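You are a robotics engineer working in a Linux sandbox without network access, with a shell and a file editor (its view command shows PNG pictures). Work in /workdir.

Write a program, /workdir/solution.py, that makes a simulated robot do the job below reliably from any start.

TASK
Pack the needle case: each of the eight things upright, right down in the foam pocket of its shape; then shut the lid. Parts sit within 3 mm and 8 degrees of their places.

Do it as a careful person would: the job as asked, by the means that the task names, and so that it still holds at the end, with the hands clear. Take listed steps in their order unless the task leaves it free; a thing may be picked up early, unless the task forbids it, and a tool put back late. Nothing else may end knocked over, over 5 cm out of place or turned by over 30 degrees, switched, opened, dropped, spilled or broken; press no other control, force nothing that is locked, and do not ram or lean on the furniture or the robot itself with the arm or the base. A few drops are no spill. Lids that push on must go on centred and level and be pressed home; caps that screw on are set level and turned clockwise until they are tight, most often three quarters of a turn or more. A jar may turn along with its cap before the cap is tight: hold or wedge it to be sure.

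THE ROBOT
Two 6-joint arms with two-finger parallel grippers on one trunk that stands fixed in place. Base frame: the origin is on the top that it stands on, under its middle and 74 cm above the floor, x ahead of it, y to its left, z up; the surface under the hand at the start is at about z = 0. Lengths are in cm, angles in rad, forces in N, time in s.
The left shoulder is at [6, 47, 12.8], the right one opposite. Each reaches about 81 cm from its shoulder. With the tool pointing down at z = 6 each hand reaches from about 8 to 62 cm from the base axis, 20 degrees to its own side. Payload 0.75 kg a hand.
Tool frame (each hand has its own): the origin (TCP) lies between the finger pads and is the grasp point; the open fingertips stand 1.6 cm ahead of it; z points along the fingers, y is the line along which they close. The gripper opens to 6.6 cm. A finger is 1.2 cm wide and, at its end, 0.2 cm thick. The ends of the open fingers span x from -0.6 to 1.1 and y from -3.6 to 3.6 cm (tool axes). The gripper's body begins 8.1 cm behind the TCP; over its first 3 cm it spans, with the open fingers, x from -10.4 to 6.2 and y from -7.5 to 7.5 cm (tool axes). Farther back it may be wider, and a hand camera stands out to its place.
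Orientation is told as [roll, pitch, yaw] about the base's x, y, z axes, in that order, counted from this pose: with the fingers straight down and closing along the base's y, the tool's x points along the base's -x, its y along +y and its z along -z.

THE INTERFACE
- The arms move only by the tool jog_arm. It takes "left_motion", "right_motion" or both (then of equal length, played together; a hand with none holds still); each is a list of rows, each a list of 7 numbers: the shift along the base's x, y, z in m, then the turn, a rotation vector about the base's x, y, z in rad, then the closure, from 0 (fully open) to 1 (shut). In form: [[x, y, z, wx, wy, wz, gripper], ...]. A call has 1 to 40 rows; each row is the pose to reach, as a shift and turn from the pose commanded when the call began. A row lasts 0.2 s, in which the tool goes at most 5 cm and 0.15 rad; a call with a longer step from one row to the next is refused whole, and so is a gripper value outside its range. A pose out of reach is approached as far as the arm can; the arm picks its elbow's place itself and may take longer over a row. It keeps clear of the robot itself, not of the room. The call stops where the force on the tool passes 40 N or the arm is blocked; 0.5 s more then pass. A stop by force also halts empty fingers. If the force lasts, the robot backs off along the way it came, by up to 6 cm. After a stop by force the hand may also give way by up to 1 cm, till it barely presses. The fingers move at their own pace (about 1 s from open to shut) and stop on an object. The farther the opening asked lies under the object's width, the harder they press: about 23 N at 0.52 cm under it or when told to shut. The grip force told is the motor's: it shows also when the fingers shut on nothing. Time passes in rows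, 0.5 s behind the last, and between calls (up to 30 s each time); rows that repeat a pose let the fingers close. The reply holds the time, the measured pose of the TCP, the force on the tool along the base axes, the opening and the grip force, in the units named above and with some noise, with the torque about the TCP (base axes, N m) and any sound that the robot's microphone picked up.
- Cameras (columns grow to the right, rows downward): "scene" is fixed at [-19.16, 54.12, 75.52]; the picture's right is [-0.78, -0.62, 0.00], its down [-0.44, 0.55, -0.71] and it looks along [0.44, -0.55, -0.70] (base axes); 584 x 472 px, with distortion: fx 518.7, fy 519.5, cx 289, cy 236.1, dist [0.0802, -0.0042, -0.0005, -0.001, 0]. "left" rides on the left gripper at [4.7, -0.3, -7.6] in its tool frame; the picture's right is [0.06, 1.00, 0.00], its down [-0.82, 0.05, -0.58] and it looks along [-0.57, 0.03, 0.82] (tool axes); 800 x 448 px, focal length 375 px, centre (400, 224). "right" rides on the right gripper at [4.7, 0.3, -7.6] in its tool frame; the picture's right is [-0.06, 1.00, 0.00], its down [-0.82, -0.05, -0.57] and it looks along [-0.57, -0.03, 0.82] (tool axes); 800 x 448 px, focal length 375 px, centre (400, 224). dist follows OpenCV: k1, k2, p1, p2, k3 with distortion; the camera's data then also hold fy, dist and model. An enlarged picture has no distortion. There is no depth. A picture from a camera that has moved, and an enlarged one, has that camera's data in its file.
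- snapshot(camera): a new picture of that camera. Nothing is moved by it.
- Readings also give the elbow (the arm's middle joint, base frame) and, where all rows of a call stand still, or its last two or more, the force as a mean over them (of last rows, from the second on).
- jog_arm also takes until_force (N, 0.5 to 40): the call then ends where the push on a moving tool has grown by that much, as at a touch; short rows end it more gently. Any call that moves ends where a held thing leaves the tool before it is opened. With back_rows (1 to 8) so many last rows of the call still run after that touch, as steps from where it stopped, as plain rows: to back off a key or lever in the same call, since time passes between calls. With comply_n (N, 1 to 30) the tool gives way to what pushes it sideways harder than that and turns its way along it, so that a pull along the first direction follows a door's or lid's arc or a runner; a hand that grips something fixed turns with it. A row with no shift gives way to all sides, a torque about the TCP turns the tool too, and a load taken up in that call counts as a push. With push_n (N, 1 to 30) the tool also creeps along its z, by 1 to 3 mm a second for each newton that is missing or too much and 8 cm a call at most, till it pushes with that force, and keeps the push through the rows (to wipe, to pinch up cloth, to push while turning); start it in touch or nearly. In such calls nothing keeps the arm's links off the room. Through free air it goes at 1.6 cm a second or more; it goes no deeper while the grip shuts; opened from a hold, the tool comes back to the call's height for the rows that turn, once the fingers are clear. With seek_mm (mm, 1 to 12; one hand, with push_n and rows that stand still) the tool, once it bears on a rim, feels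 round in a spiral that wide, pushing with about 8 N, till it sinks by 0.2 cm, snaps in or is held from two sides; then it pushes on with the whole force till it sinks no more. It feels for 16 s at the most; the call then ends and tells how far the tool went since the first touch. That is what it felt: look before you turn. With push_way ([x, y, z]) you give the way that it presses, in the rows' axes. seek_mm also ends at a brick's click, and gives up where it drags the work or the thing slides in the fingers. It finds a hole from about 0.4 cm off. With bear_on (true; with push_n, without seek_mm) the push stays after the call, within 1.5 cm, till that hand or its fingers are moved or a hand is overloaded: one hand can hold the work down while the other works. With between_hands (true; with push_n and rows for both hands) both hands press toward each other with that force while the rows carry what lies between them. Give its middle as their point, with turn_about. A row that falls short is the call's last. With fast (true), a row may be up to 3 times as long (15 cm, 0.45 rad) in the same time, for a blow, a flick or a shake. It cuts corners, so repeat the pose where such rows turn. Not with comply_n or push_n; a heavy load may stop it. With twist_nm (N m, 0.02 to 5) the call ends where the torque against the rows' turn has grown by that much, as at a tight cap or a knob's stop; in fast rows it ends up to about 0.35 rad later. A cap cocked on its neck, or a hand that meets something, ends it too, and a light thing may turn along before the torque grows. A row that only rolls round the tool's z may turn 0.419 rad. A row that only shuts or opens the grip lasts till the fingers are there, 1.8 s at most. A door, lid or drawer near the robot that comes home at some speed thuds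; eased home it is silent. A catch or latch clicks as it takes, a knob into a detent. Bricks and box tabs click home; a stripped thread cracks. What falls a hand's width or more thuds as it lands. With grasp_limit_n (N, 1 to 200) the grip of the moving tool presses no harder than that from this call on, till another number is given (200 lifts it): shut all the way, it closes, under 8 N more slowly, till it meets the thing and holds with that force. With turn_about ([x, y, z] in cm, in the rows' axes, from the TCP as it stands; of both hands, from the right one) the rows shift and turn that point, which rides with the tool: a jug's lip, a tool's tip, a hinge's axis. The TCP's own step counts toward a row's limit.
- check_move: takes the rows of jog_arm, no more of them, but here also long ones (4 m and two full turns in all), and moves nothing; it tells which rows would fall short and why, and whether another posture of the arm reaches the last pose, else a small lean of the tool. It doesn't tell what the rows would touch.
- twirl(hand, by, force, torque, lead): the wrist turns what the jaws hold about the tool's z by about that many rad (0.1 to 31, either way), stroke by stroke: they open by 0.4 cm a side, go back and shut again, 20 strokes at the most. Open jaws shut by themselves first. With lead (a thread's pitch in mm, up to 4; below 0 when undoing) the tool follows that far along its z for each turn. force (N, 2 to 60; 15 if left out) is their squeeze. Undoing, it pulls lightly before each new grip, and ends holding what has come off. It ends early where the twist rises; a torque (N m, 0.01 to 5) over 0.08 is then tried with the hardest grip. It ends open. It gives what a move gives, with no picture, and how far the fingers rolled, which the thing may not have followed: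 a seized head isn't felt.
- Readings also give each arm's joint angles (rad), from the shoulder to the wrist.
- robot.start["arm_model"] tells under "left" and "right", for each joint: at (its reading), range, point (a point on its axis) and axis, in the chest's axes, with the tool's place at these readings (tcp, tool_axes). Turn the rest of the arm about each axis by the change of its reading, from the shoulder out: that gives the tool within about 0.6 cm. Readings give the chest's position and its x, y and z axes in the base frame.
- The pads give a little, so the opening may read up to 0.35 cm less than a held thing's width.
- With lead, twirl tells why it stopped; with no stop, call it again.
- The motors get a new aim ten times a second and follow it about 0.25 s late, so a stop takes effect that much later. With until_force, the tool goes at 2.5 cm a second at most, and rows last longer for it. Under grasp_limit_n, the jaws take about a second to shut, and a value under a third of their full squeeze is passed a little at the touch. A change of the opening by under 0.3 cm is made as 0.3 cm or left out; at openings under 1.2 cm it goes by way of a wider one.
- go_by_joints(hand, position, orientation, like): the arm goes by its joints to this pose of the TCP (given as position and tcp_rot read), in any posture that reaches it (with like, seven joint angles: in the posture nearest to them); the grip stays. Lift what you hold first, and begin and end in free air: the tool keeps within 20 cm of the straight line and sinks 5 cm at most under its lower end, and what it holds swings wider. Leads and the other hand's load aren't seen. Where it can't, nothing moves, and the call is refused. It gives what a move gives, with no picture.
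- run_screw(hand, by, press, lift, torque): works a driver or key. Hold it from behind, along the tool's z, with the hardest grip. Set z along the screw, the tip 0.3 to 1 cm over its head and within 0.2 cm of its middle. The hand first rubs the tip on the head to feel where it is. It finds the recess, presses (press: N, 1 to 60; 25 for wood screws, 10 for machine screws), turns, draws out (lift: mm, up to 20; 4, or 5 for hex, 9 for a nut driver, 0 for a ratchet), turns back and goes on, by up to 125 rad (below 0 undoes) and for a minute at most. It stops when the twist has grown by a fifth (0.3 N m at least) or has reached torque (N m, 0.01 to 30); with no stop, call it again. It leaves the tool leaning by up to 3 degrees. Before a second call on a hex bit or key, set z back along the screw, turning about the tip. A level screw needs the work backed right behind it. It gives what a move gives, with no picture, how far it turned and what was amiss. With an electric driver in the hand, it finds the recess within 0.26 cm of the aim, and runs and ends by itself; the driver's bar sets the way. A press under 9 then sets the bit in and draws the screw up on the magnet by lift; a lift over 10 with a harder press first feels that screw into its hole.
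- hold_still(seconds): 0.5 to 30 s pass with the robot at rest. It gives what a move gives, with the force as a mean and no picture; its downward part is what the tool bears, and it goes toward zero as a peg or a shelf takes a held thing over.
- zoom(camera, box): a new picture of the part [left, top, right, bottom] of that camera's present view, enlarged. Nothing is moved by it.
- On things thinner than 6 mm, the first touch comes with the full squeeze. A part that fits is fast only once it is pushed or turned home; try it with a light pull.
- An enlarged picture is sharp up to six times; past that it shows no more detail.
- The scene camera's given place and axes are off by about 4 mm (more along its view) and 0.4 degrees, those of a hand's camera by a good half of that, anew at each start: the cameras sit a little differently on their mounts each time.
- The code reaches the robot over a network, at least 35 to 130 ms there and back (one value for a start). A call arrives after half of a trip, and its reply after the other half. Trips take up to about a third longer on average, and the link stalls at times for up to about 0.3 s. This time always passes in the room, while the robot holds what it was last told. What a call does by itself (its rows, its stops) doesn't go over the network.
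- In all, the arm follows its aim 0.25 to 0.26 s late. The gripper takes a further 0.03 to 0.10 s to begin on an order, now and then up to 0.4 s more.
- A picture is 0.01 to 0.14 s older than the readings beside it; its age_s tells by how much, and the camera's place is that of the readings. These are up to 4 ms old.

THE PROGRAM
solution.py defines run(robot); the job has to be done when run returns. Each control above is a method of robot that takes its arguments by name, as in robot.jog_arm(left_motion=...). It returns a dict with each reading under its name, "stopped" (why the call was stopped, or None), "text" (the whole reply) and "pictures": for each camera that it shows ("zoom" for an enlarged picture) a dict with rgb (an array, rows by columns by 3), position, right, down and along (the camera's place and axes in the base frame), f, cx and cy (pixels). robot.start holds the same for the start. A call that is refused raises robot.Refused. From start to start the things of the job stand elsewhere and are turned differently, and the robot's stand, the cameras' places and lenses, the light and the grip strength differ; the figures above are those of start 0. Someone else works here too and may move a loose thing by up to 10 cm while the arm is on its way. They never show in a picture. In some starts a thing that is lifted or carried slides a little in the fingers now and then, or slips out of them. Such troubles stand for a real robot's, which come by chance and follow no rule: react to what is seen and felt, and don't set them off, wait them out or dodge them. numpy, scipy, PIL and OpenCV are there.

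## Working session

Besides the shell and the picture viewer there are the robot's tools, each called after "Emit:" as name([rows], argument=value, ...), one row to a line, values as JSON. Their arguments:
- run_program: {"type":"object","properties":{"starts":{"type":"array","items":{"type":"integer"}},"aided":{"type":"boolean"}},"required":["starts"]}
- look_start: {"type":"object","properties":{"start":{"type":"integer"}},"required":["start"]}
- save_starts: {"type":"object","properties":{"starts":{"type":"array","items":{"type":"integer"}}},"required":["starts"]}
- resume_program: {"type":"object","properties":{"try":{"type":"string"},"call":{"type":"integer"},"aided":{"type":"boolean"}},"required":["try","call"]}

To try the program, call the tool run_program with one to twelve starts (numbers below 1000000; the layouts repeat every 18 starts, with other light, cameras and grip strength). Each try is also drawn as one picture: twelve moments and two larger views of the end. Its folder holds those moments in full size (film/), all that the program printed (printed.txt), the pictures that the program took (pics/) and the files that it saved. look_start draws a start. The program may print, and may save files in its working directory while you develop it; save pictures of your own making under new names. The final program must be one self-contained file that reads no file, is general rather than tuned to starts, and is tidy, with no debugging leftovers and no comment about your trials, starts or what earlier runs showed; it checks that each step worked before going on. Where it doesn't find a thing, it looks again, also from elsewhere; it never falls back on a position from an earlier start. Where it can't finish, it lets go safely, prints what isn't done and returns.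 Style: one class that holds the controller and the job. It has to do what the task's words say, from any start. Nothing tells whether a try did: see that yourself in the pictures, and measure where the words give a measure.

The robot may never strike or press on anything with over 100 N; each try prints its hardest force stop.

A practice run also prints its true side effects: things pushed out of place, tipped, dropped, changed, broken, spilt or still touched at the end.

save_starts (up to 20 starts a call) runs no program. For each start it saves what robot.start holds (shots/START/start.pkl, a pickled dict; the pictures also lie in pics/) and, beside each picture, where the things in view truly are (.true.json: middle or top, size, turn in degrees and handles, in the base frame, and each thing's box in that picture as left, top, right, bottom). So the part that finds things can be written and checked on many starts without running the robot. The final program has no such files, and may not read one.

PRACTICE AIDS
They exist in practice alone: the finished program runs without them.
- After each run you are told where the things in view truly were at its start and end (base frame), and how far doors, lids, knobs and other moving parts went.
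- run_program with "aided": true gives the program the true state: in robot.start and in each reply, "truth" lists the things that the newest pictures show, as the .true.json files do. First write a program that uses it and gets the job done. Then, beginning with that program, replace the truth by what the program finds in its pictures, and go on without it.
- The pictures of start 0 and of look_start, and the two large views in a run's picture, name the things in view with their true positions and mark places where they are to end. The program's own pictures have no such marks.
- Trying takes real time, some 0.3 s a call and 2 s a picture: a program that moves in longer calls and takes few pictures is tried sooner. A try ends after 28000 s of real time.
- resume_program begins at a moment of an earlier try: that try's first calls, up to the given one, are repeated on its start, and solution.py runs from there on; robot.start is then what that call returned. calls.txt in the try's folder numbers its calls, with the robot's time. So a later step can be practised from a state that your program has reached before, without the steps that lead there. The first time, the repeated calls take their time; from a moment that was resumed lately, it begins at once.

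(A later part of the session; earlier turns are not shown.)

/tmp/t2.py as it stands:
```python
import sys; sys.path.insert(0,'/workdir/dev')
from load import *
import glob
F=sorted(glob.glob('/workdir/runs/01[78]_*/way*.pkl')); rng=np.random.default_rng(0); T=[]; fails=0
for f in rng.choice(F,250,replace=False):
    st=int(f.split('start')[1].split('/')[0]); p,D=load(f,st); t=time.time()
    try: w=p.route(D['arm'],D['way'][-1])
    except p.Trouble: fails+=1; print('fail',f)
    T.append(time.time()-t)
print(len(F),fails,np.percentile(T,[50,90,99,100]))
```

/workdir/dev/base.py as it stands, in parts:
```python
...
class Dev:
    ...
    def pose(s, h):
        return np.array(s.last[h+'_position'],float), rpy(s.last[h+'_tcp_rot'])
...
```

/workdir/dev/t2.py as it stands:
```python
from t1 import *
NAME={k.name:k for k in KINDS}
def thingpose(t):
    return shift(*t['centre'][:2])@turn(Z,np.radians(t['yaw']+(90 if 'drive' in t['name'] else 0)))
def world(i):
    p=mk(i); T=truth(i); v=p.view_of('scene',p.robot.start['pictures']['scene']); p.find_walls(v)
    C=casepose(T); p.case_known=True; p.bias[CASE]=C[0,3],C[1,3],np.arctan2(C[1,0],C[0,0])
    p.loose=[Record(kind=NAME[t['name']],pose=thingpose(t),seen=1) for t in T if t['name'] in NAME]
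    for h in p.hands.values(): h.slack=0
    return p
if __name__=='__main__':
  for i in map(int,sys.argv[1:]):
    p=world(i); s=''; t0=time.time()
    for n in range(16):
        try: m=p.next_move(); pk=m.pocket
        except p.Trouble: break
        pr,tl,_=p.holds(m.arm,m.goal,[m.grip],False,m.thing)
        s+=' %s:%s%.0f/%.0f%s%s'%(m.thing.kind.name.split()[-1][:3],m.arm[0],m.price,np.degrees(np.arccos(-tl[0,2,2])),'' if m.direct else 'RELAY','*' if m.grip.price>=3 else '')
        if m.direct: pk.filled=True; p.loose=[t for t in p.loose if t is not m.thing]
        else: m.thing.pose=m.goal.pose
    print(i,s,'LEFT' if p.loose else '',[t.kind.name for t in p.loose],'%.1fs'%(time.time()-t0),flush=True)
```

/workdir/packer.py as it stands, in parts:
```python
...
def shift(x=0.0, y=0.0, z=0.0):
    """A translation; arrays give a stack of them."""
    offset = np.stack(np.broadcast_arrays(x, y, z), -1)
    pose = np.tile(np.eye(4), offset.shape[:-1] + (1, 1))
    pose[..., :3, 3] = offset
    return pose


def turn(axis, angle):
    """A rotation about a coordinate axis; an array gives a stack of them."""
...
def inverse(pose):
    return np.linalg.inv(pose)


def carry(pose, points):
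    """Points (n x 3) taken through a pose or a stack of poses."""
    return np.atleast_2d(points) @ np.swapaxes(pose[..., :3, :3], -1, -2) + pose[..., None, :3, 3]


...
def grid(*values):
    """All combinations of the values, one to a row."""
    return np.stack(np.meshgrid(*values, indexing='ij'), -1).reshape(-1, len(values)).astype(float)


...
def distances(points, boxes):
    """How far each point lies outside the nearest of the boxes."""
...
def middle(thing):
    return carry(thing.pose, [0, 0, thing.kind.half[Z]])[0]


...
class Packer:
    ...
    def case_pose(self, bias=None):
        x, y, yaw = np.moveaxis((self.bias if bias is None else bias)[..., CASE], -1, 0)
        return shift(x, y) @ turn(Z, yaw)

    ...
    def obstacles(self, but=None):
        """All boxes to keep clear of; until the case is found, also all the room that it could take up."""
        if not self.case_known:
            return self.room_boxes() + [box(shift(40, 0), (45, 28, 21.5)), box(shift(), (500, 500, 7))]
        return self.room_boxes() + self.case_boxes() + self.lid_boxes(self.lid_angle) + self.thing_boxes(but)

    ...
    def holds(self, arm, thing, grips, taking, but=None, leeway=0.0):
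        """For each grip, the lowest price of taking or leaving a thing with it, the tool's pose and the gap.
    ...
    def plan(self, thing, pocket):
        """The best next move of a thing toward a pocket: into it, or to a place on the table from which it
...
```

```bash
cd /workdir && cat src/30_seeing.py
```

```text
    # ------------------------------------------------------------------------------------------ looking

    @staticmethod
    def white_of(rgb):
        """A camera's colour cast and lack of light, from the bright parts of a picture of the grey table."""
        colours = cv2.blur(rgb, (5, 5)).reshape(-1, 3) + 1.0
        bright = colours[colours.sum(1) >= np.percentile(colours.sum(1), 70)]
        return np.median(bright / np.maximum(bright.mean(1, keepdims=True), 120), 0)

    @staticmethod
    def camera_of(picture):
        axes = np.c_[picture['right'], picture['down'], picture['along']]
        return nudge(np.r_[picture['position'], Rotation.from_matrix(axes).as_rotvec()])

    def camera_pose(self, view, bias):
        """Where the camera of a view was, for these values of the unknowns."""
        pose = view.given @ nudge(bias[..., MOUNTS[view.camera]]) @ nudge(bias[..., VIEW])
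        if view.camera == 'scene':
            return pose
        return tool_pose(view.camera, view.joints + bias[..., OFFSETS[view.camera]]) @ pose

    def look(self, camera):
        """Takes a picture."""
        picture = self.robot.snapshot(camera=camera)['pictures'][camera]
        self.whites[camera].append(self.white_of(picture['rgb']))
        return self.view_of(camera, picture)

    def look_closer(self, view, thing, margin=0.7):
        """Takes an enlarged picture of a thing; it is also exposed for that part alone."""
        pixels = pixels_of(view, carry(thing.pose @ shift(z=thing.kind.half[Z]), CORNERS * (thing.kind.half + margin)))
        size = np.array(view.free.shape[::-1])
        half = np.clip(np.ptp(np.clip(pixels, 0, size), axis=0) / 2, 0.16 * size, size / 2)
        centre = np.clip((np.clip(pixels.min(0), 0, size) + np.clip(pixels.max(0), 0, size)) / 2, half, size - half)
        part = np.r_[centre - half, centre + half].round().astype(int).tolist()
        return self.view_of(view.camera, self.robot.zoom(camera=view.camera, box=part)['pictures']['zoom'])

    def view_of(self, camera, picture):
        """A picture without cast or distortion, with its camera's pose and the part that the fingers cover."""
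        white = np.median(self.whites[camera], 0).astype(np.float32)
        image, focal = picture['rgb'] / white, picture['f']
        centre = np.array([picture['cx'], picture['cy']]) - 0.5
        if 'dist' in picture:
            lens, ideal = (np.array([[focal, 0, centre[0]], [0, fy, centre[1]], [0, 0, 1]])
                           for fy in (picture['fy'], focal))
            image = cv2.undistort(image, lens, np.array(picture['dist']), None, ideal)
        image = cv2.GaussianBlur(image, (0, 0), 0.7)
        smooth = cv2.GaussianBlur(image, (0, 0), 0.7)
        glare = (smooth * white > 244) & (smooth.min(2) < 0.8 * smooth.max(2))[..., None]
        view = Record(camera=camera, image=image, smooth=smooth, glare=glare, masks={}, focal=focal, centre=centre,
                      given=self.camera_of(picture), free=np.ones(image.shape[:2], np.uint8))
        if camera != 'scene':
            view.joints, view.gap = self.read_joints(camera), self.reading[camera + '_finger_gap']
            view.given = inverse(tool_pose(camera, view.joints)) @ view.given
            view.mount = view.given @ nudge(self.bias[MOUNTS[camera]])
            for shape in FINGER_SHAPES:
                for side in SIDE.values():
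                    points = (shape + [0, view.gap / 2, 0]) * [1, side, 1]
                    paint(view.free, project(view, carry(inverse(view.mount), points)), 0)
            view.free = cv2.erode(view.free, np.ones((int(focal / 25),) * 2))
        view.pose = self.camera_pose(view, self.bias)
        return view

    @staticmethod
    def shows(view, points, boxes):
        """Whether points lie in the picture, covered neither by a box nor by a finger."""
        local = carry(inverse(view.pose), points)
        pixels = project(view, local)
        inside = ((pixels > 3) & (pixels < np.array(view.free.shape[::-1]) - 4)).all(-1)
        column, row = np.moveaxis(np.where(inside[..., None], pixels, 0).astype(int), -1, 0)
        free = view.free[row, column] > 0
        if view.camera != 'scene':
            free |= np.abs(carry(view.mount, local)[..., Y]) < view.gap / 2 + 0.3
        return inside & free & ~hidden(view.pose[..., None, :3, 3], points, boxes)

    def covers(self, view, case=True):
        """The boxes of the large things that can hide others in a view."""
        boxes = list(MAST)
        if self.case_known:
            boxes += self.lid_boxes(self.lid_angle) + (self.case_boxes()[:1] if case else [])
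        for arm in ARMS if view.camera == 'scene' else ():
            centres, radii = arm_balls(arm, self.joints(arm), OPEN)
            boxes += [box(shift(*centre), (0, 0, 0), 0.6 * radius) for centre, radius in zip(centres, radii)]
        return boxes

    def viewpoints(self, arm, targets, near, far, boxes=()):
        """Clear tool poses that aim the arm's camera at the targets, and which of them it sees from each."""
        view, count = self.view_of(arm, self.robot.start['pictures'][arm]), 1500
        view.mount, view.gap = self.hands[arm].mount, 0.0
        azimuth, roll = self.random.uniform(0, 2 * np.pi, (2, count))
        poses = turn(Z, azimuth) @ turn(Y, self.random.uniform(0, 0.8, count)) @ turn(Z, roll) @ DOWN
        ways = (poses @ view.mount)[:, :3, :3] @ [0, -0.2, 1]
        aims = (targets[self.random.integers(len(targets), size=count)] + 3 * targets.mean(0)) / 4
        poses[:, :3, 3] = aims - ways * self.random.uniform(near, far, (count, 1)) - (poses @ view.mount)[:, :3, 3]
        poses = poses[(reserve(solve_joints(arm, poses)) > 0.05) & (ways[:, Z] < -0.65)]
        poses = poses[self.clearances(arm, solve_joints(arm, poses), OPEN, self.obstacles()).min(-1) > 2][:200]
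        view.pose = poses @ view.mount
        return poses, self.shows(view, targets, self.covers(view) + list(boxes))

    def visit(self, arm, poses, merits):
        """Takes a picture from the best of the tool poses that there is a way to."""
        for index in np.argsort(-merits)[:4]:
            try:
                self.travel(arm, poses[index])
                self.set_gap(arm, OPEN)
                return self.look(arm)
            except self.Trouble:
                continue
        raise self.Trouble(f'the {arm} camera can reach no place to look from')

    # ------------------------------------------------------------------------------------------ the room and the case

    def find_walls(self, views):
        """Puts walls where the views show the bright table to end, ahead of the robot and to its right.
        Where they show no end, the wall is taken to be near."""
        self.walls = []
        for axis, sign, reaches, along in ((X, 1, np.arange(54, 86, 0.5), np.arange(-50, 50.0)),
                                           (Y, -1, np.arange(48, 78, 0.5), np.arange(18, 60.0))):
            points = grid(sign * reaches, along, [0])[:, [axis, 1 - axis, Z]]
            drops, counts = np.zeros((2, len(reaches)))
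            for view in views:
                lines = sample(np.log(view.image.mean(2) + 8), pixels_of(view, points).reshape(len(reaches), -1, 2))
                seen = self.shows(view, points, self.covers(view) + self.thing_boxes()).reshape(lines.shape)
                for step in (1, 2, 3):
                    near, far = slice(None, -2 * step), slice(2 * step, None)
                    both = seen[near] & seen[far]
                    drops[step:-step] += (np.clip(lines[near] - lines[far], -0.6, 0.6) * both).sum(1)
                    counts[step:-step] += both.sum(1)
            drops /= np.maximum(counts, 50)
            edge = reaches[drops.argmax() if drops.max() > 0.15 else 14]
            self.walls.append(box(shift(*np.eye(3)[axis] * sign * (edge - 0.7 + 500)), (500, 500, 500)))

    def search_case(self, view):
        """The pose at which the pattern of the pockets shows best in a view, or None."""
        cell, reach = 0.4, 40
        xs, ys, steps = np.arange(-5, 82, cell), np.arange(-40, 40, cell), cell * np.arange(-reach, reach + 1)
        colours = ['yellow'] + [pocket.kind.colour for pocket in self.pockets if pocket.filled]
        coloured = sample(np.max([colour_mask(view, colour) for colour in colours], 0),
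                          pixels_of(view, grid(xs, ys, [3.7])).reshape(len(xs), len(ys), 2))
        points = grid(steps, steps, [0])
        pattern = -0.6 * (np.abs(points[:, :2]) < [CASE_X, CASE_Y]).all(1)
        for pocket in self.pockets:
            pattern[pocket_margin(pocket.kind, carry(inverse(pocket.seat), points)) > 0] = 1
        pattern = pattern.reshape(len(steps), -1).astype(np.float32)
        best = (0.12 * np.sum(pattern > 0), None)
        for yaw in circle(120):
            turned = cv2.warpAffine(pattern, cv2.getRotationMatrix2D((reach, reach), np.degrees(yaw), 1), pattern.shape)
            _, score, _, (j, i) = cv2.minMaxLoc(cv2.matchTemplate(coloured, turned, cv2.TM_CCORR))
            if score > best[0]:
                best = (score, shift(xs[i + reach], ys[j + reach]) @ turn(Z, yaw))
        return best[1]

    def fit_case(self, view, guess=None):
        """Fits the case's edges in a view, from where it is expected or from a guess. If they fit, this
        improves the calibration and the case's pose."""
        channels = np.dstack([view.image.mean(2), view.image[..., :2].min(2) - view.image[..., 2]])
        channels = channels / (cv2.blur(channels[..., 0], (31, 31))[..., None] + 20)
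        boxes = self.covers(view, case=False) + self.thing_boxes()
        held = view.camera != 'scene' and self.hands[view.camera].held
        if held:
            boxes.append(thing_box(Record(kind=held.kind, pose=view.pose @ inverse(view.mount) @ held.pose)))

        def match(_, pose, radius):
            eye = carry(inverse(pose), view.pose[:3, 3])[0]
            points, normals, yellow = case_edges(eye, [pocket for pocket in self.pockets if not pocket.filled])
            keep = self.shows(view, carry(pose, points), []) & ~hidden(
                carry(self.case_pose(), eye), carry(self.case_pose(), points), boxes)
            points, normals, yellow = points[keep], normals[keep], yellow[keep]
            if not len(points):
                return pins(points, points[:, :2])
            pixels, ahead, inner = (pixels_of(view, carry(pose, points + 0.01 * way))
                                    for way in (0, np.cross([0, 0, 1], normals), normals))
            across = (ahead - pixels)[:, ::-1] * [1, -1] / length(ahead - pixels)[:, None]
            across *= np.sign(((inner - pixels) * across).sum(1))[:, None]
            lines, offsets = profiles(channels, pixels, across, radius)
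            lines = np.where(yellow[:, None], lines[..., 1], lines[..., 0])
            found, strength = peaks(lines[:, 2:] - lines[:, :-2], np.exp(-(offsets[1:-1] / radius) ** 2), offsets[1:-1])
            good = strength > 0.025
            return points[good], (pixels + found[:, None] * across)[good], across[good], len(points)

        def place(step):
            return view.pose @ inverse(self.camera_pose(view, self.bias + step)) @ self.case_pose(self.bias + step)

        stages = [(radius, match) for radius in (12, 8, 5, 3, 3)]
        if guess is not None:
            marks = grid([-9, 0, 9], [-4, 4], [3.7])
            stages.insert(0, (20, lambda *_: pins(marks, pixels_of(view, carry(guess, marks)))))
        step, doubt, fitting, sought = converge([view], place, self.doubt, stages)
        view.misses_case = sought > 100 and fitting < 0.35 * sought
        if fitting < max(50, 0.55 * sought):
            return False
        self.bias, self.doubt = self.bias + step, doubt
        view.pose = self.camera_pose(view, self.bias)
        self.forget(VIEW, VIEW_SPREAD)
        self.bias[VIEW] = 0
        return True

    def forget(self, part, spread):
        """Treats some unknowns as known no better than to this spread."""
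        self.doubt[part, :] = self.doubt[:, part] = 0
        self.doubt[part, part] = np.diag(spread ** 2)

    def put_case(self, pose):
        """Takes the case to be roughly at a pose."""
        self.bias, self.doubt = self.bias.copy(), self.doubt.copy()
        self.bias[CASE] = pose[X, 3], pose[Y, 3], np.arctan2(pose[Y, X], pose[X, X])
        self.forget(CASE, SPREAD[CASE])

    def locate_case(self, view, anew=False):
        """Searches a view for the case and fits it there; anew, it may be anywhere."""
        guess = self.search_case(view)
        if guess is None:
            return False
        before = self.bias, self.doubt
        if anew:
            self.put_case(guess)
        if self.fit_case(view, guess):
            self.case_known = True
            return True
        self.bias, self.doubt = before
        return False

    def watch_case(self, view):
        """Fits the case in a view, and breaks off the present step if the case is not where it was.
        The scene camera often sees little of it, so it has to find the case elsewhere to say so."""
        if self.fit_case(view) or not view.misses_case or self.case_doubted:
            return
        before = self.bias, self.doubt
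        found = self.locate_case(view if view.camera == 'scene' else self.look('scene'), anew=True)
        step = change(self.case_pose(before[0]), self.case_pose())
        if not found or length(step * [1, 1, 1, 0, 0, 15]) < 2.5:
            self.bias, self.doubt = before
            if view.camera == 'scene':
                return
            self.locate_case(view, anew=True)
        self.case_doubted = True
        raise self.Trouble('the case is not where it was')

    def calibrate(self, arm, count):
        """Looks at the case in postures that differ as much as they can, until so many views have fitted."""
        hand, postures = self.hands[arm], []
        for _ in range(count + 6):
            if self.case_known:
                targets = carry(self.case_pose(), grid(np.linspace(-13, 13, 7), np.linspace(-8, 8, 5), [RIM_Z + 0.1]))
                poses, seen = self.viewpoints(arm, targets, 20, 36)
            else:
                poses, seen = self.viewpoints(arm, grid(np.arange(14, 62, 4), np.arange(-20, 21, 4), [FOAM_Z]), 30, 50)
            joints = solve_joints(arm, poses)
            novelty = np.min([length((joints - old) * [2, 2, 2, 1.5, 1.5, 0.6]) for old in postures]
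                             + [np.full(len(poses), 2.0)], 0)
            view = self.visit(arm, poses, seen.mean(1) ** 2 * novelty)
            postures.append(view.joints)
            if (self.locate_case(view, anew=not self.case_known or self.case_doubted)
                    or (not hand.slack and self.fit_case(view))):
                hand.slack, self.case_doubted = max(0.0, hand.slack - 1), False
                count -= 1
                if not count:
                    return
        raise self.Trouble(f'the {arm} camera does not find the case')
```

```bash
cd /workdir && sed -i 's/p.find_walls(v)/p.find_walls([v])/' dev/t2.py && cat > dev/t_moved.py <<'EOF'
from t2 import *
rng=np.random.default_rng(int(sys.argv[1])); bad=0; n=0
for i in range(18):
    p=world(i); W=[round(-w.into[k,3]-s*500,1) for w,k,s in zip(p.walls,(0,1),(1,-1))]
    for rep in range(int(sys.argv[2])):
        t=p.loose[rng.integers(len(p.loose))]; old=t.pose.copy()
        for _ in range(50):
            a,r=rng.uniform(0,7),rng.uniform(4,10); t.pose=shift(r*np.cos(a),r*np.sin(a))@old@turn(Z,rng.uniform(-.5,.5))
            pts=carry(t.pose,grid([-1,0,1],[-1,0,1],[0,1,2])*t.kind.half)
            d=distances(pts,p.obstacles(t)[1:]).min()
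            if d>1.0: break
        pk=[k for k in p.pockets if k.kind is t.kind][0]
        t0=time.time(); m=p.plan(t,pk); n+=1
        if not np.isfinite(m.price):
            bad+=1
            ok=[l for l in (0,.25,.5,1,2) if min(p.holds(a,t,t.kind.grips,True,t,l)[0].min() for a in ARMS)<np.inf]
            print(i,W,t.kind.name,middle(t).round(1),'case frame',carry(inverse(p.case_pose()),middle(t))[0].round(1),'clear %.1f'%d,'leeway',ok[:1],flush=True)
        t.pose=old
print(bad,n)
EOF
cd dev && (timeout 550 python3 t_moved.py 1 25 > /tmp/m1.txt 2>&1 & timeout 550 python3 t_moved.py 2 25 > /tmp/m2.txt 2>&1; wait; cat /tmp/m1.txt /tmp/m2.txt | head -70)
```

```text
13 [np.float64(62.3), np.float64(-49.8)] record centre [ 17.8 -37.5   1.3] case frame [16.5 30.   1.3] clear 1.8 leeway [0.25]
13 [np.float64(62.3), np.float64(-49.8)] record centre [ 21.  -42.3   1.3] case frame [14.5 35.5  1.3] clear 2.4 leeway [0.25]
13 [np.float64(62.3), np.float64(-49.8)] record centre [ 17.6 -38.9   1.3] case frame [17.  31.3  1.3] clear 1.3 leeway [0.5]
3 450
1 [np.float64(71.8), np.float64(-65.3)] music drive [51.9 -1.4  2.2] case frame [-0.6 17.4  2.2] clear 3.7 leeway [1]
1 [np.float64(71.8), np.float64(-65.3)] music drive [52.8 -0.2  2.2] case frame [-1.7 18.3  2.2] clear 4.0 leeway [1]
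3 [np.float64(68.8), np.float64(-57.8)] record centre [8.5 4.6 1.3] case frame [13.5 22.7  1.3] clear 1.2 leeway [0.25]
7 [np.float64(61.8), np.float64(-55.8)] record centre [46.7 -7.5  1.3] case frame [-6.2 11.6  1.3] clear 1.1 leeway [0.5]
7 [np.float64(61.8), np.float64(-55.8)] record centre [48.1 -8.3  1.3] case frame [-7.2 12.8  1.3] clear 1.1 leeway [0.25]
11 [np.float64(67.8), np.float64(-62.3)] stylus box [60.  -5.4  1.7] case frame [-6.6 23.7  1.7] clear 5.7 leeway [1]
13 [np.float64(62.3), np.float64(-49.8)] record centre [ 20.9 -41.7   1.3] case frame [14.5 34.9  1.3] clear 3.2 leeway [0.5]
13 [np.float64(62.3), np.float64(-49.8)] record centre [ 19.9 -37.3   1.3] case frame [14.4 30.4  1.3] clear 3.9 leeway [0.25]
8 450
```

```bash
cd /workdir && cat src/40_things.py
```

```text
    # ------------------------------------------------------------------------------------------ the things

    def silhouette(self, view, kind, pose):
        """The slabs of a thing from far to near: their points, their pixels and their colour.
        What lies below the foam's top is raised to it."""
        height = carry(inverse(pose), view.pose[:3, 3])[0, Z]
        floor = self.support(pose[:3, 3])
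        slabs = []
        for points, colour in sorted(kind.slabs, key=lambda slab: -np.abs(slab[0][:, Z] - height).min()):
            placed = carry(pose, points)
            if placed[:, Z].max() > floor:
                placed[:, Z] = np.maximum(placed[:, Z], floor - 0.2)
                slabs.append((points, pixels_of(view, placed), colour))
        return slabs

    def support(self, points):
        """The height of the surface under points."""
        local = carry(inverse(self.case_pose()), points).reshape(np.shape(points))
        return FOAM_Z * (self.case_known & (np.abs(local[..., :2]) < [CASE_X, CASE_Y]).all(-1))

    def telling(self, view, kind, but=None):
        """One where a thing's colour in a view can come neither from a packed thing nor from a pocket's floor.
        The yellow floors look like brass, and like any warm colour where they are overexposed."""
        usable, floors = np.ones(view.free.shape, np.float32), np.zeros(view.free.shape, np.uint8)
        for pocket in [pocket for pocket in self.pockets if self.case_known and pocket is not but]:
            seat = self.seated(pocket).pose
            if pocket.filled:
                for _, pixels, _ in self.silhouette(view, pocket.kind, seat):
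                    paint(usable, pixels, 0)
            else:
                floor, outward = pocket_edge(pocket.kind)
                paint(floors, pixels_of(view, carry(seat, floor + 0.3 * outward)), 1)
        usable[(floors > 0) & (view.glare[..., 0] | (kind is WEIGHT))] = 0
        return cv2.erode(usable, np.ones((5, 5)))

    def rate(self, view, kind, poses, reach, usable):
        """How well a thing covers its colours in a view at each pose, if it may shift across the view by
        `reach`. Gives the scores up to one, the shifts in pixels and the shares that can be seen."""
        shapes = [self.silhouette(view, kind, pose) for pose in poses]
        depth = carry(inverse(view.pose) @ poses[0], [0, 0, kind.half[Z]])[0, Z]
        cell, border = max(0.16 * view.focal / max(depth, 5), 0.7), int(reach / 0.16)
        outlines = [pixels for shape in shapes for _, pixels, _ in shape] or [view.centre]
        everything = np.clip(np.vstack(outlines), -150, 950)
        low = everything.min(0) - 6 * cell
        columns, rows = ((everything.max(0) - low) / cell + 7).astype(int)
        pixels = low + cell * grid(np.arange(-border, rows + border), np.arange(-border, columns + border))[:, ::-1]
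        ahead = view.pose[:3, 3] + rays(view, pixels) * max(depth - length(kind.half), 1)
        pixels = pixels.reshape(rows + 2 * border, -1, 2)
        usable = sample(usable, pixels) * self.shows(view, ahead, self.covers(view)).reshape(pixels.shape[:2])
        colours = sorted({colour for _, colour in kind.slabs if colour})
        shown = np.dstack([sample(colour_mask(view, colour), pixels) * usable for colour in colours])
        results = []
        for shape in shapes:
            drawn = np.zeros((rows, columns, len(colours)), np.float32)
            for _, outline, colour in shape:
                paint(drawn, (outline - low) / cell, [int(colour == other) for other in colours])
            whole = drawn.max(2)
            hit, seen, around = (cv2.matchTemplate(image, pattern, cv2.TM_CCORR) for image, pattern in (
                (shown, drawn), (usable, whole), (shown.max(2), cv2.dilate(whole, np.ones((11, 11))))))
            _, score, _, place = cv2.minMaxLoc(2 * hit / (0.9 * seen + around + 0.1 * whole.sum() + 1))
            results.append((score, cell * (np.array(place) - border), seen[place[::-1]] / (whole.sum() + 1)))
        return [np.array(column) for column in zip(*results)]

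    def match_thing(self, view, kind, usable, pose, radius):
        """Finds a thing's outline and the borders of its colour near where they would lie at a pose."""
        slabs, boxes = self.silhouette(view, kind, pose), self.covers(view)
        labels = np.zeros(view.free.shape, np.float32)
        for number, (_, pixels, _) in enumerate(slabs, 1):
            paint(labels, pixels, number)
        coloured = np.array([False] + [colour == kind.colour for _, _, colour in slabs])
        parts = [(np.zeros((0, 3)), np.zeros((0, 2)), np.zeros((0, 2)), np.zeros(0, bool))]
        for number, (points, pixels, _) in enumerate(slabs, 1):
            hull = cv2.convexHull(pixels.astype(np.float32), returnPoints=False).ravel()
            sides = pixels[np.roll(hull, -1)] - pixels[hull]
            ends = np.cumsum(length(sides))
            spots = np.linspace(0, ends[-1], int(np.clip(ends[-1] / 4, 12, 120)), endpoint=False)
            side = np.searchsorted(ends, spots, 'right')
            share = 1 - ((ends[side] - spots) / length(sides[side]))[:, None]
            points = points[hull[side]] * (1 - share) + points[np.roll(hull, -1)[side]] * share
            at = pixels_of(view, carry(pose, points))
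            normals = sides[side][:, ::-1] * [1, -1] / length(sides[side])[:, None]
            inner, outer = np.round(sample(labels, np.round([at - 2 * normals, at + 2.5 * normals]))).astype(int)
            keep = (inner == number) & (outer < number) & self.shows(view, carry(pose, points), boxes)
            border = coloured[inner] != coloured[outer]
            keep &= border | (outer == 0)
            parts.append((points[keep], at[keep], normals[keep] * (1 if coloured[number] else -1), border[keep]))
        points, pixels, normals, border = (np.concatenate(part) for part in zip(*parts))
        if not len(points):
            return pins(points, pixels)
        lines, offsets = profiles(view.image, pixels, normals, radius)
        inside, _ = profiles(colour_mask(view, kind.colour), pixels - 2.5 * normals, normals, radius)
        outside, _ = profiles(colour_mask(view, kind.colour) * usable, pixels + 3 * normals, normals, radius)
        preference = np.where(border[:, None], 0.15 + inside, 0.3) * (1.05 - outside) * np.exp(-(offsets / radius) ** 2)
        found, strength = peaks(length(lines[:, 4:] - lines[:, :-4]), preference[:, 2:-2], offsets[2:-2])
        good = strength > 2
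        return points[good], (pixels + found[:, None] * normals)[good], normals[good], len(points)

    def fit_thing(self, views, kind, guesses, frame, spread, reach, pocket=None, tries=2, edges=0.15):
        """The best fit of a thing in some views, from guesses that are each a pose and a handicap. It may
        differ from them by the spread, which is given as shifts and turns in a frame. Its merit is its
        colour score, and the share of its edges that fit, weighed by `edges`."""
        usable = {id(view): self.telling(view, kind, pocket) for view in views}
        poses, handicaps = (np.array(column) for column in zip(*guesses))
        ratings = {id(view): self.rate(view, kind, poses, reach, usable[id(view)]) for view in views}
        corners = (CORNERS + [0, 0, 1]) * kind.half
        scale = np.mean([view.focal / length(view.pose[:3, 3] - frame[:3, 3]) for view in views])
        fits = []
        for index in np.argsort(handicaps - np.mean([rating[0] for rating in ratings.values()], 0))[:tries]:
            def place(step):
                return frame @ nudge(step) @ inverse(frame) @ poses[index]

            def roughly(view, *_):
                return pins(corners, pixels_of(view, carry(poses[index], corners)) + ratings[id(view)][1][index])

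            def finely(view, pose, radius):
                return self.match_thing(view, kind, usable[id(view)], pose, radius)

            stages = [(20, roughly)] + [(max(3.0, size * scale), finely) for size in (0.3, 0.18, 0.1, 0.06)]
            step, _, fitting, sought = converge(views, place, np.diag(spread) ** 2, stages, max(1.2, 0.07 * scale))
            score, _, seen = (np.mean(column) for column in zip(*(
                self.rate(view, kind, [place(step)], 0, usable[id(view)]) for view in views)))
            share = fitting / (sought + 1)
            fits.append(Record(kind=kind, pose=place(step), score=score * (fitting >= 8), seen=seen, fitting=fitting,
                               share=share, merit=score + edges * share - handicaps[index], sure=True))
        return max(fits, key=lambda fit: fit.merit)

    def sightings(self, view):
        """The loose things that a view shows, the clearest first. They are looked for under patches of
        their colour and where they were before."""
        found = []
        for kind in KINDS:
            if all(pocket.filled for pocket in self.pockets if pocket.kind is kind):
                continue
            spots = self.patches(view, kind)
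            for known in [middle(thing) for thing in self.loose if thing.kind is kind]:
                if self.shows(view, known, self.covers(view))[0] and all(length(known - spot) > 1 for spot in spots):
                    spots.append(known)
            found += [self.fit_loose(view, kind, shift(*spot[:2], self.support(spot))) for spot in spots]
        things = []
        for thing in sorted(found, key=lambda thing: -thing.merit):
            clear = thing.score > 0.78 and thing.seen > 0.75 if thing.surplus else thing.score > 0.66
            if clear and not any(same_place(thing, other) for other in things):
                things.append(thing)
        return things

    def patches(self, view, kind):
        """Where the middles of things would be that account for the patches of a kind's colour in a view."""
        blobs = colour_mask(view, kind.colour) * self.telling(view, kind) * view.free
        blobs = cv2.morphologyEx(blobs, cv2.MORPH_CLOSE, np.ones((5, 5)))
        _, _, stats, centres = cv2.connectedComponentsWithStats(blobs.astype(np.uint8))
        spots, upset = [], kind.name in self.upset
        for area, way in zip(stats[1:, cv2.CC_STAT_AREA], rays(view, centres[1:])):
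            for level in (0.0, FOAM_Z)[:1 + upset]:
                height = (kind.half[Z] + kind.half.min()) / 2 if upset else kind.half[Z]
                depth = (level + height - view.pose[Z, 3]) / min(way[Z], -0.01)
                spot = view.pose[:3, 3] + depth * way
                if (area > 12 and 0.8 < area * (depth / view.focal) ** 2 < 60 and self.support(spot) == level
                        and -10 < spot[X] < 75 and abs(spot[Y]) < 60):
                    spots.append(spot)
        return spots

    def fit_loose(self, view, kind, place):
        """The best fit of a thing near a place on the table or on the foam. It is sure if it lies as it
        was known to lie, and surplus if all of its kind are thought to be elsewhere."""
        known = next((thing for thing in self.loose
                      if thing.kind is kind and length((middle(thing) - place[:3, 3])[:2]) < 3.0), None)
        expected = np.eye(4) if known is None else known.pose
        guesses = [shift(*place[:2, 3] - middle(known)[:2]) @ known.pose] if known else []
        if not (known and known.sure and place[Z, 3]):
            guesses += [place @ pose for pose in lying_poses(kind)]
        handicap = 0.04 + 0.7 * length(view.pose[:3, 3] - place[:3, 3]) / view.focal
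        spread = [3, 3, 0.04, 0.004, 0.004, 0.2] if place[Z, 3] == 0 else [0.5, 0.5, 0.1, 0.03, 0.03, 0.1]
        fit = self.fit_thing([view], kind, [(pose, handicap * (not lies_alike(kind, pose, expected)))
                                            for pose in guesses], place, spread, 2.2)
        fit.sure = lies_alike(kind, fit.pose, expected) and (known.sure if known else kind.name not in self.upset)
        fit.surplus = not known and self.missing(kind) <= 0
        fit.merit -= 0.12 * fit.surplus
        return fit

    def observe(self, view, wanted=None):
        """Updates the list of loose things from a view, and gives those that it shows. A glimpse doesn't
        replace a better sighting, except of the wanted thing."""
        things, kept = self.sightings(view), []
        for old in self.loose:
            again = [new for new in things if same_place(new, old)]
            if again and again[0].seen < min(0.6, old.seen) and old is not wanted:
                things = [new for new in things if new is not again[0]]
                kept.append(old)
            elif not again:
                (score,), _, (seen,) = self.rate(view, old.kind, [old.pose], 1.5, self.telling(view, old.kind))
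                strayed = any(new.surplus and new.kind is old.kind and length(middle(new) - middle(old)) < 13
                              for new in things)
                if score > 0.4 or not (strayed or (seen > 0.7 and view.camera != 'scene')):
                    kept.append(old)
        self.loose = []
        for thing in [new for new in things if not new.surplus] + kept + [new for new in things if new.surplus]:
            if self.missing(thing.kind) > 0:
                self.loose.append(thing)
        return [new for new in things if any(new is thing for thing in self.loose)]

    def look_at(self, thing, earlier=()):
        """Takes an enlarged picture of a thing at a slant, from another side than some earlier views."""
        targets, options = carry(thing.pose, (0.7 * CORNERS * [1, 1, 0.3] + [0, 0, 1.8]) * thing.kind.half), []
        for arm in ARMS:
            poses, seen = self.viewpoints(arm, targets, 15, 26, self.thing_boxes(thing))
            ways = (poses @ self.hands[arm].mount)[:, :3, 3] - middle(thing)
            ways /= length(ways)[:, None]
            others = [view.pose[:3, 3] - middle(thing) for view in earlier] + [np.array([0, 0, 1.0])]
            merits = seen.mean(1) ** 2 * np.min([length(ways - way / length(way)) for way in others], 0)
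            merits *= 1 + 0.3 * any(view.camera == arm for view in earlier[-1:])
            options.append((merits.max(initial=0), arm, poses, merits))
        view = self.visit(*max(options, key=lambda option: option[0])[1:])
        self.watch_case(view)
        return self.look_closer(view, thing, 2.0)

    def examine(self, thing):
        """Looks from three sides how a thing lies that may have fallen over: as supposed, on one of its
        sides, or leaning on something. It stays in doubt if it isn't where the views were aimed."""
        kind, views = thing.kind, []
        for _ in range(3):
            views.append(self.look_at(thing, views))
        self.loose, self.lost_near = [other for other in self.loose if other is not thing], middle(thing)
        centre, down = shift(*middle(thing)), shift(z=-kind.half[Z])
        place = shift(*centre[:2, 3], self.support(centre[:3, 3]))
        fits = [self.fit_thing(views, kind, [(place @ pose, 0) for pose in lying_poses(kind)], place,
                               [3, 3, 0.04, 0.004, 0.004, 0.2], 2.5, tries=8)]
        supposed = [thing.pose, fits[0].pose] + [
            shift(z=rise) @ self.seated(pocket).pose for pocket in self.pockets for rise in (0, 0.7)
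            if pocket.kind is kind and not pocket.filled and same_place(self.seated(pocket), thing)]
        spins = np.pad(Rotation.random(400, self.random).as_rotvec(), ((0, 0), (3, 0)))
        for poses, handicap in ((supposed, 0.025), (centre @ nudge(spins) @ down, 0.04)):
            for _ in range(2):
                fits.append(self.fit_thing(views, kind, [(pose, handicap) for pose in poses], centre,
                                           [3, 3, 3, 0.4, 0.4, 0.4], 2.5, tries=8))
                poses = [fits[-1].pose]
        fit = max(fits, key=lambda fit: fit.merit - 0.15 * self.sinking(fit))
        if fit.score < 0.66:
            raise self.Trouble(f'the {kind.name} is not where it was')
        over = fit.pose @ shift(z=kind.half[Z]) @ turn(Y, np.pi) @ down
        if kind is DRIVE and self.lettering(views, over) > self.lettering(views, fit.pose):
            fit.pose = over
        fit.sure = length(middle(fit) - middle(thing)) < 2.5
        self.loose.append(fit)

    def sinking(self, thing):
        """By how much more than can be measured a thing would reach into the table or the foam."""
        points = carry(thing.pose, np.vstack([points for points, _ in thing.kind.slabs]))
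        depths = self.support(points) - points[:, Z]
        for pocket in self.pockets:
            local = carry(inverse(self.seated(pocket).pose), points)
            depths = np.minimum(depths, np.maximum(-pocket_margin(pocket.kind, local), -local[:, Z]))
        return max(depths.max() - 0.25, 0)

    def lettering(self, views, pose):
        """How much contrast the views show on the upper halves of the drive's faces, which bear its label."""
        total = 0.0
        for view in views:
            eye = carry(inverse(pose), view.pose[:3, 3])[0]
            points = carry(pose, grid(np.linspace(-1.8, 1.8, 37), [np.sign(eye[Y]) * 0.8], np.linspace(2.7, 3.8, 8)))
            red = np.log(sample(view.image[..., 0], pixels_of(view, points).reshape(37, 8, 2)) + 10)
            seen = self.shows(view, points, self.covers(view)).reshape(red.shape)
            total += np.sum(np.abs(np.diff(red, axis=0)) * seen[1:]) * max(abs(eye[Y]) / length(eye) - 0.2, 0)
        return total

    def missing(self, kind):
        """How many things of a kind are not accounted for."""
        wanted = sum(pocket.kind is kind and not pocket.filled for pocket in self.pockets)
        return wanted - sum(thing.kind is kind for thing in self.loose)

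    def search(self, around=None):
        """Looks over the table, first near a place if one is given, until no thing is missing.
        A thing that was dropped may also have fallen into its pocket."""
        spots = grid(np.arange(-2, 68, 3), np.arange(-51, 52, 3), [1.5])
        spots[:, Z] += self.support(spots)
        spots = spots[distances(spots, self.room_boxes() + self.lid_boxes(self.lid_angle)) > 1]
        worth = np.full(len(spots), 1.0)
        if around is not None:
            worth += 300 * np.exp(-length(spots[:, :2] - around[:2]) ** 2 / 100)
        for attempt in range(16):
            if not any(self.missing(kind) for kind in KINDS):
                return
            if attempt == 3:
                for pocket in self.pockets:
                    if not pocket.filled and self.missing(pocket.kind) and pocket.kind.name in self.upset:
                        pocket.filled = self.inspect(pocket)
                continue
            if attempt % 5 == 2:
                for arm in ARMS:
                    self.park(arm)
                self.observe(self.look('scene'))
                continue
            options = []
            for arm in ARMS:
                for spot in spots[self.random.choice(len(spots), 4, p=worth / worth.sum())]:
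                    near = length(spots - spot) < 22
                    poses, seen = self.viewpoints(arm, spots[near], 24, 42)
                    gains = seen @ worth[near] * (1 + (self.tool(arm)[Z, 3] < 22))
                    options.append((gains.max(initial=0), arm, poses, gains))
            view = self.visit(*max(options, key=lambda option: option[0])[1:])
            self.watch_case(view)
            self.observe(view)
            worth[self.shows(view, spots, self.covers(view)) & (length(spots - view.pose[:3, 3]) < 55)] *= 0.03
```

```bash
cd /workdir && cat src/70_lid.py
```

```text
    # ------------------------------------------------------------------------------------------ the lid

    def swing_lid(self):
        """Pushes the lid over with shut fingers that follow its outside."""
        count, angles = 3000, np.linspace(LID_OPEN + 0.25, 0.15, 25)
        x, inset, yaw = self.random.uniform([-11, 1.0, 0], [11, 2.5, 2 * np.pi], (count, 3)).T[..., None]
        leans = self.random.normal(size=(2, count, 1, 6)) * [0, 0, 0, 1, 1, 0]
        leans *= self.random.uniform(0, 0.6, (count, 1, 1))
        share = np.linspace(0, 1, len(angles))[:, None]
        strokes = nudge(leans[0] * (1 - share) + 0.6 * leans[1] * share) @ turn(Z, yaw) @ DOWN
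        strokes[..., :3, 3] = (self.lid_pose(angles) @ shift(x, inset - LID_LENGTH, LID_DEPTH + 0.2))[..., :3, 3]
        strokes = strokes @ inverse(PINCH)
        facing = -(strokes[..., :3, Z] * self.lid_pose(angles)[:, :3, Z]).sum(-1)
        basic = 4 * np.maximum(0.55 - facing.min(1), 0) + (0.15 * np.abs(x) + np.abs(inset - 2))[:, 0]
        options = []
        for arm in ARMS:
            joints = solve_joints(arm, strokes)
            good = (reserve(joints).min(1) > 0.05) & (np.abs(np.diff(joints, axis=1)).max((1, 2)) < 0.12)
            good = np.flatnonzero(good)[:400]
            gaps, boxes = np.zeros((len(good), len(angles))), self.room_boxes() + self.case_boxes() + self.thing_boxes()
            prices = (basic[good] + self.strain(arm, strokes[good], gaps, boxes).mean(1)
                      + self.strain(arm, strokes[good, 0], gaps[:, 0], self.obstacles()))
            options += [(price, arm, index) for price, index in zip(prices, good) if np.isfinite(price)]
        if not options:
            raise self.Trouble('no hand can reach behind the lid')
        _, arm, index = min(options)
        self.set_gap(arm, 0)
        self.travel(arm, strokes[index, 0])
        self.drive(arm, solve_joints(arm, strokes[index, 1:]), free=False)
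        self.lid_angle = 0.0
        self.retreat(arm, HOVER @ self.tool(arm))

    def match_lid(self, view):
        """How well a view shows the lid lying flat, with its white label and bright corners, somewhere near
        the case's last place. Gives the best score up to one, and the case's pose for it."""
        cell, brightness = 0.3, view.image.mean(2)
        x, y = np.meshgrid(cell * np.arange(-44, 45), cell * np.arange(-26, 27), indexing='ij')
        pattern = (np.abs(x) < 6.5) * (np.abs(y) < 1.8) + 0.7 * (np.abs(x) > CASE_X - 1.7) * (np.abs(y) > CASE_Y - 1.7)
        points = grid(cell * np.arange(-94, 95), cell * np.arange(-76, 77), [HINGE[Z, 3] + LID_DEPTH + 0.2])
        matches = []
        for frame in self.case_pose() @ turn(Z, np.arange(-0.6, 0.61, 0.03)):
            flat = sample(brightness, pixels_of(view, carry(frame, points)).reshape(189, -1, 2))
            flat = cv2.morphologyEx(flat, cv2.MORPH_CLOSE, np.ones((3, 3)))
            scores = cv2.matchTemplate(flat, pattern.astype(np.float32), cv2.TM_CCOEFF_NORMED)
            _, score, _, (column, row) = cv2.minMaxLoc(scores)
            matches.append((score, frame @ shift(cell * (row - 50), cell * (column - 50))))
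        return max(matches, key=lambda match: match[0])

    def locate_lid(self):
        """Whether one of the cameras sees that the lid is down. If so, the case is taken to be there."""
        for camera in ('scene',) + ARMS:
            for arm in ARMS:
                self.park(arm)
            if camera == 'scene':
                view = self.look(camera)
            else:
                targets = carry(self.case_pose(), grid(range(-18, 19, 4), range(-14, 15, 4), [9]))
                poses, seen = self.viewpoints(camera, targets, 30, 45)
                view = self.visit(camera, poses, seen.mean(1))
            score, pose = self.match_lid(view)
            if score > 0.75:
                if length(change(self.case_pose(), pose) * [1, 1, 1, 0, 0, 10]) > 1:
                    self.put_case(pose)
                return True
        return False

    def press_lid(self):
        """Presses on the front of the lid, ever harder, until its catch clicks. Without a click it counts as
        shut only if it lies flat under the hardest push."""
        count = 1500
        x, azimuth, lean, yaw = self.random.uniform([-5, 0, 0, 0], [5, 2 * np.pi, 0.7, 2 * np.pi], (count, 4)).T
        poses = (self.lid_pose(0.0) @ shift(x, 1.6 - LID_LENGTH, LID_DEPTH) @ turn(Z, azimuth) @ turn(Y, lean)
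                 @ turn(Z, yaw) @ DOWN @ inverse(PINCH))
        prices = {arm: self.strain(arm, shift(z=2.5) @ poses, np.zeros(count), self.obstacles())
                  + np.where(reserve(solve_joints(arm, shift(z=-8) @ poses)) > 0, 0, np.inf)
                  + 8 * lean ** 2 + 0.3 * np.abs(x) for arm in ARMS}
        arm = min(ARMS, key=lambda arm: prices[arm].min())
        if np.isinf(prices[arm].min()):
            raise self.Trouble('no hand can reach the front of the lid')
        pose = poses[prices[arm].argmin()]
        self.set_gap(arm, 0)
        self.travel(arm, shift(z=2.5) @ pose)
        self.settle(arm, shift(z=1.5) @ pose, 0.2)
        for depth in np.arange(0.3, 8.0, 0.5):
            path = solve_joints(arm, shift(z=np.array([0.5, 0.25, 0]) - depth) @ pose)
            self.drive(arm, path, free=False, may_stop=True)
            height, stopped = change(pose @ PINCH, self.tool(arm) @ PINCH)[Z], bool(self.reading['stopped'])
            self.shut = 'click' in self.reading['text'] or (stopped and abs(height) < 0.4)
            if self.shut or stopped or height < -0.6:
                break
        heights = np.linspace(height if stopped else -depth, 2.5, 12)
        self.drive(arm, solve_joints(arm, shift(z=heights) @ pose), free=False)
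        if not self.shut:
            raise self.Trouble('the catch of the lid does not take')

    def shut_lid(self):
        """Checks once more that every thing sits right, swings the lid down and presses it home."""
        if self.lid_angle:
            for pocket in self.pockets:
                self.check(pocket, self.look_at(self.seated(pocket)))
            self.swing_lid()
        if not self.locate_lid():
            self.lid_angle = LID_OPEN
            raise self.Trouble('the lid did not come down')
        self.press_lid()
```

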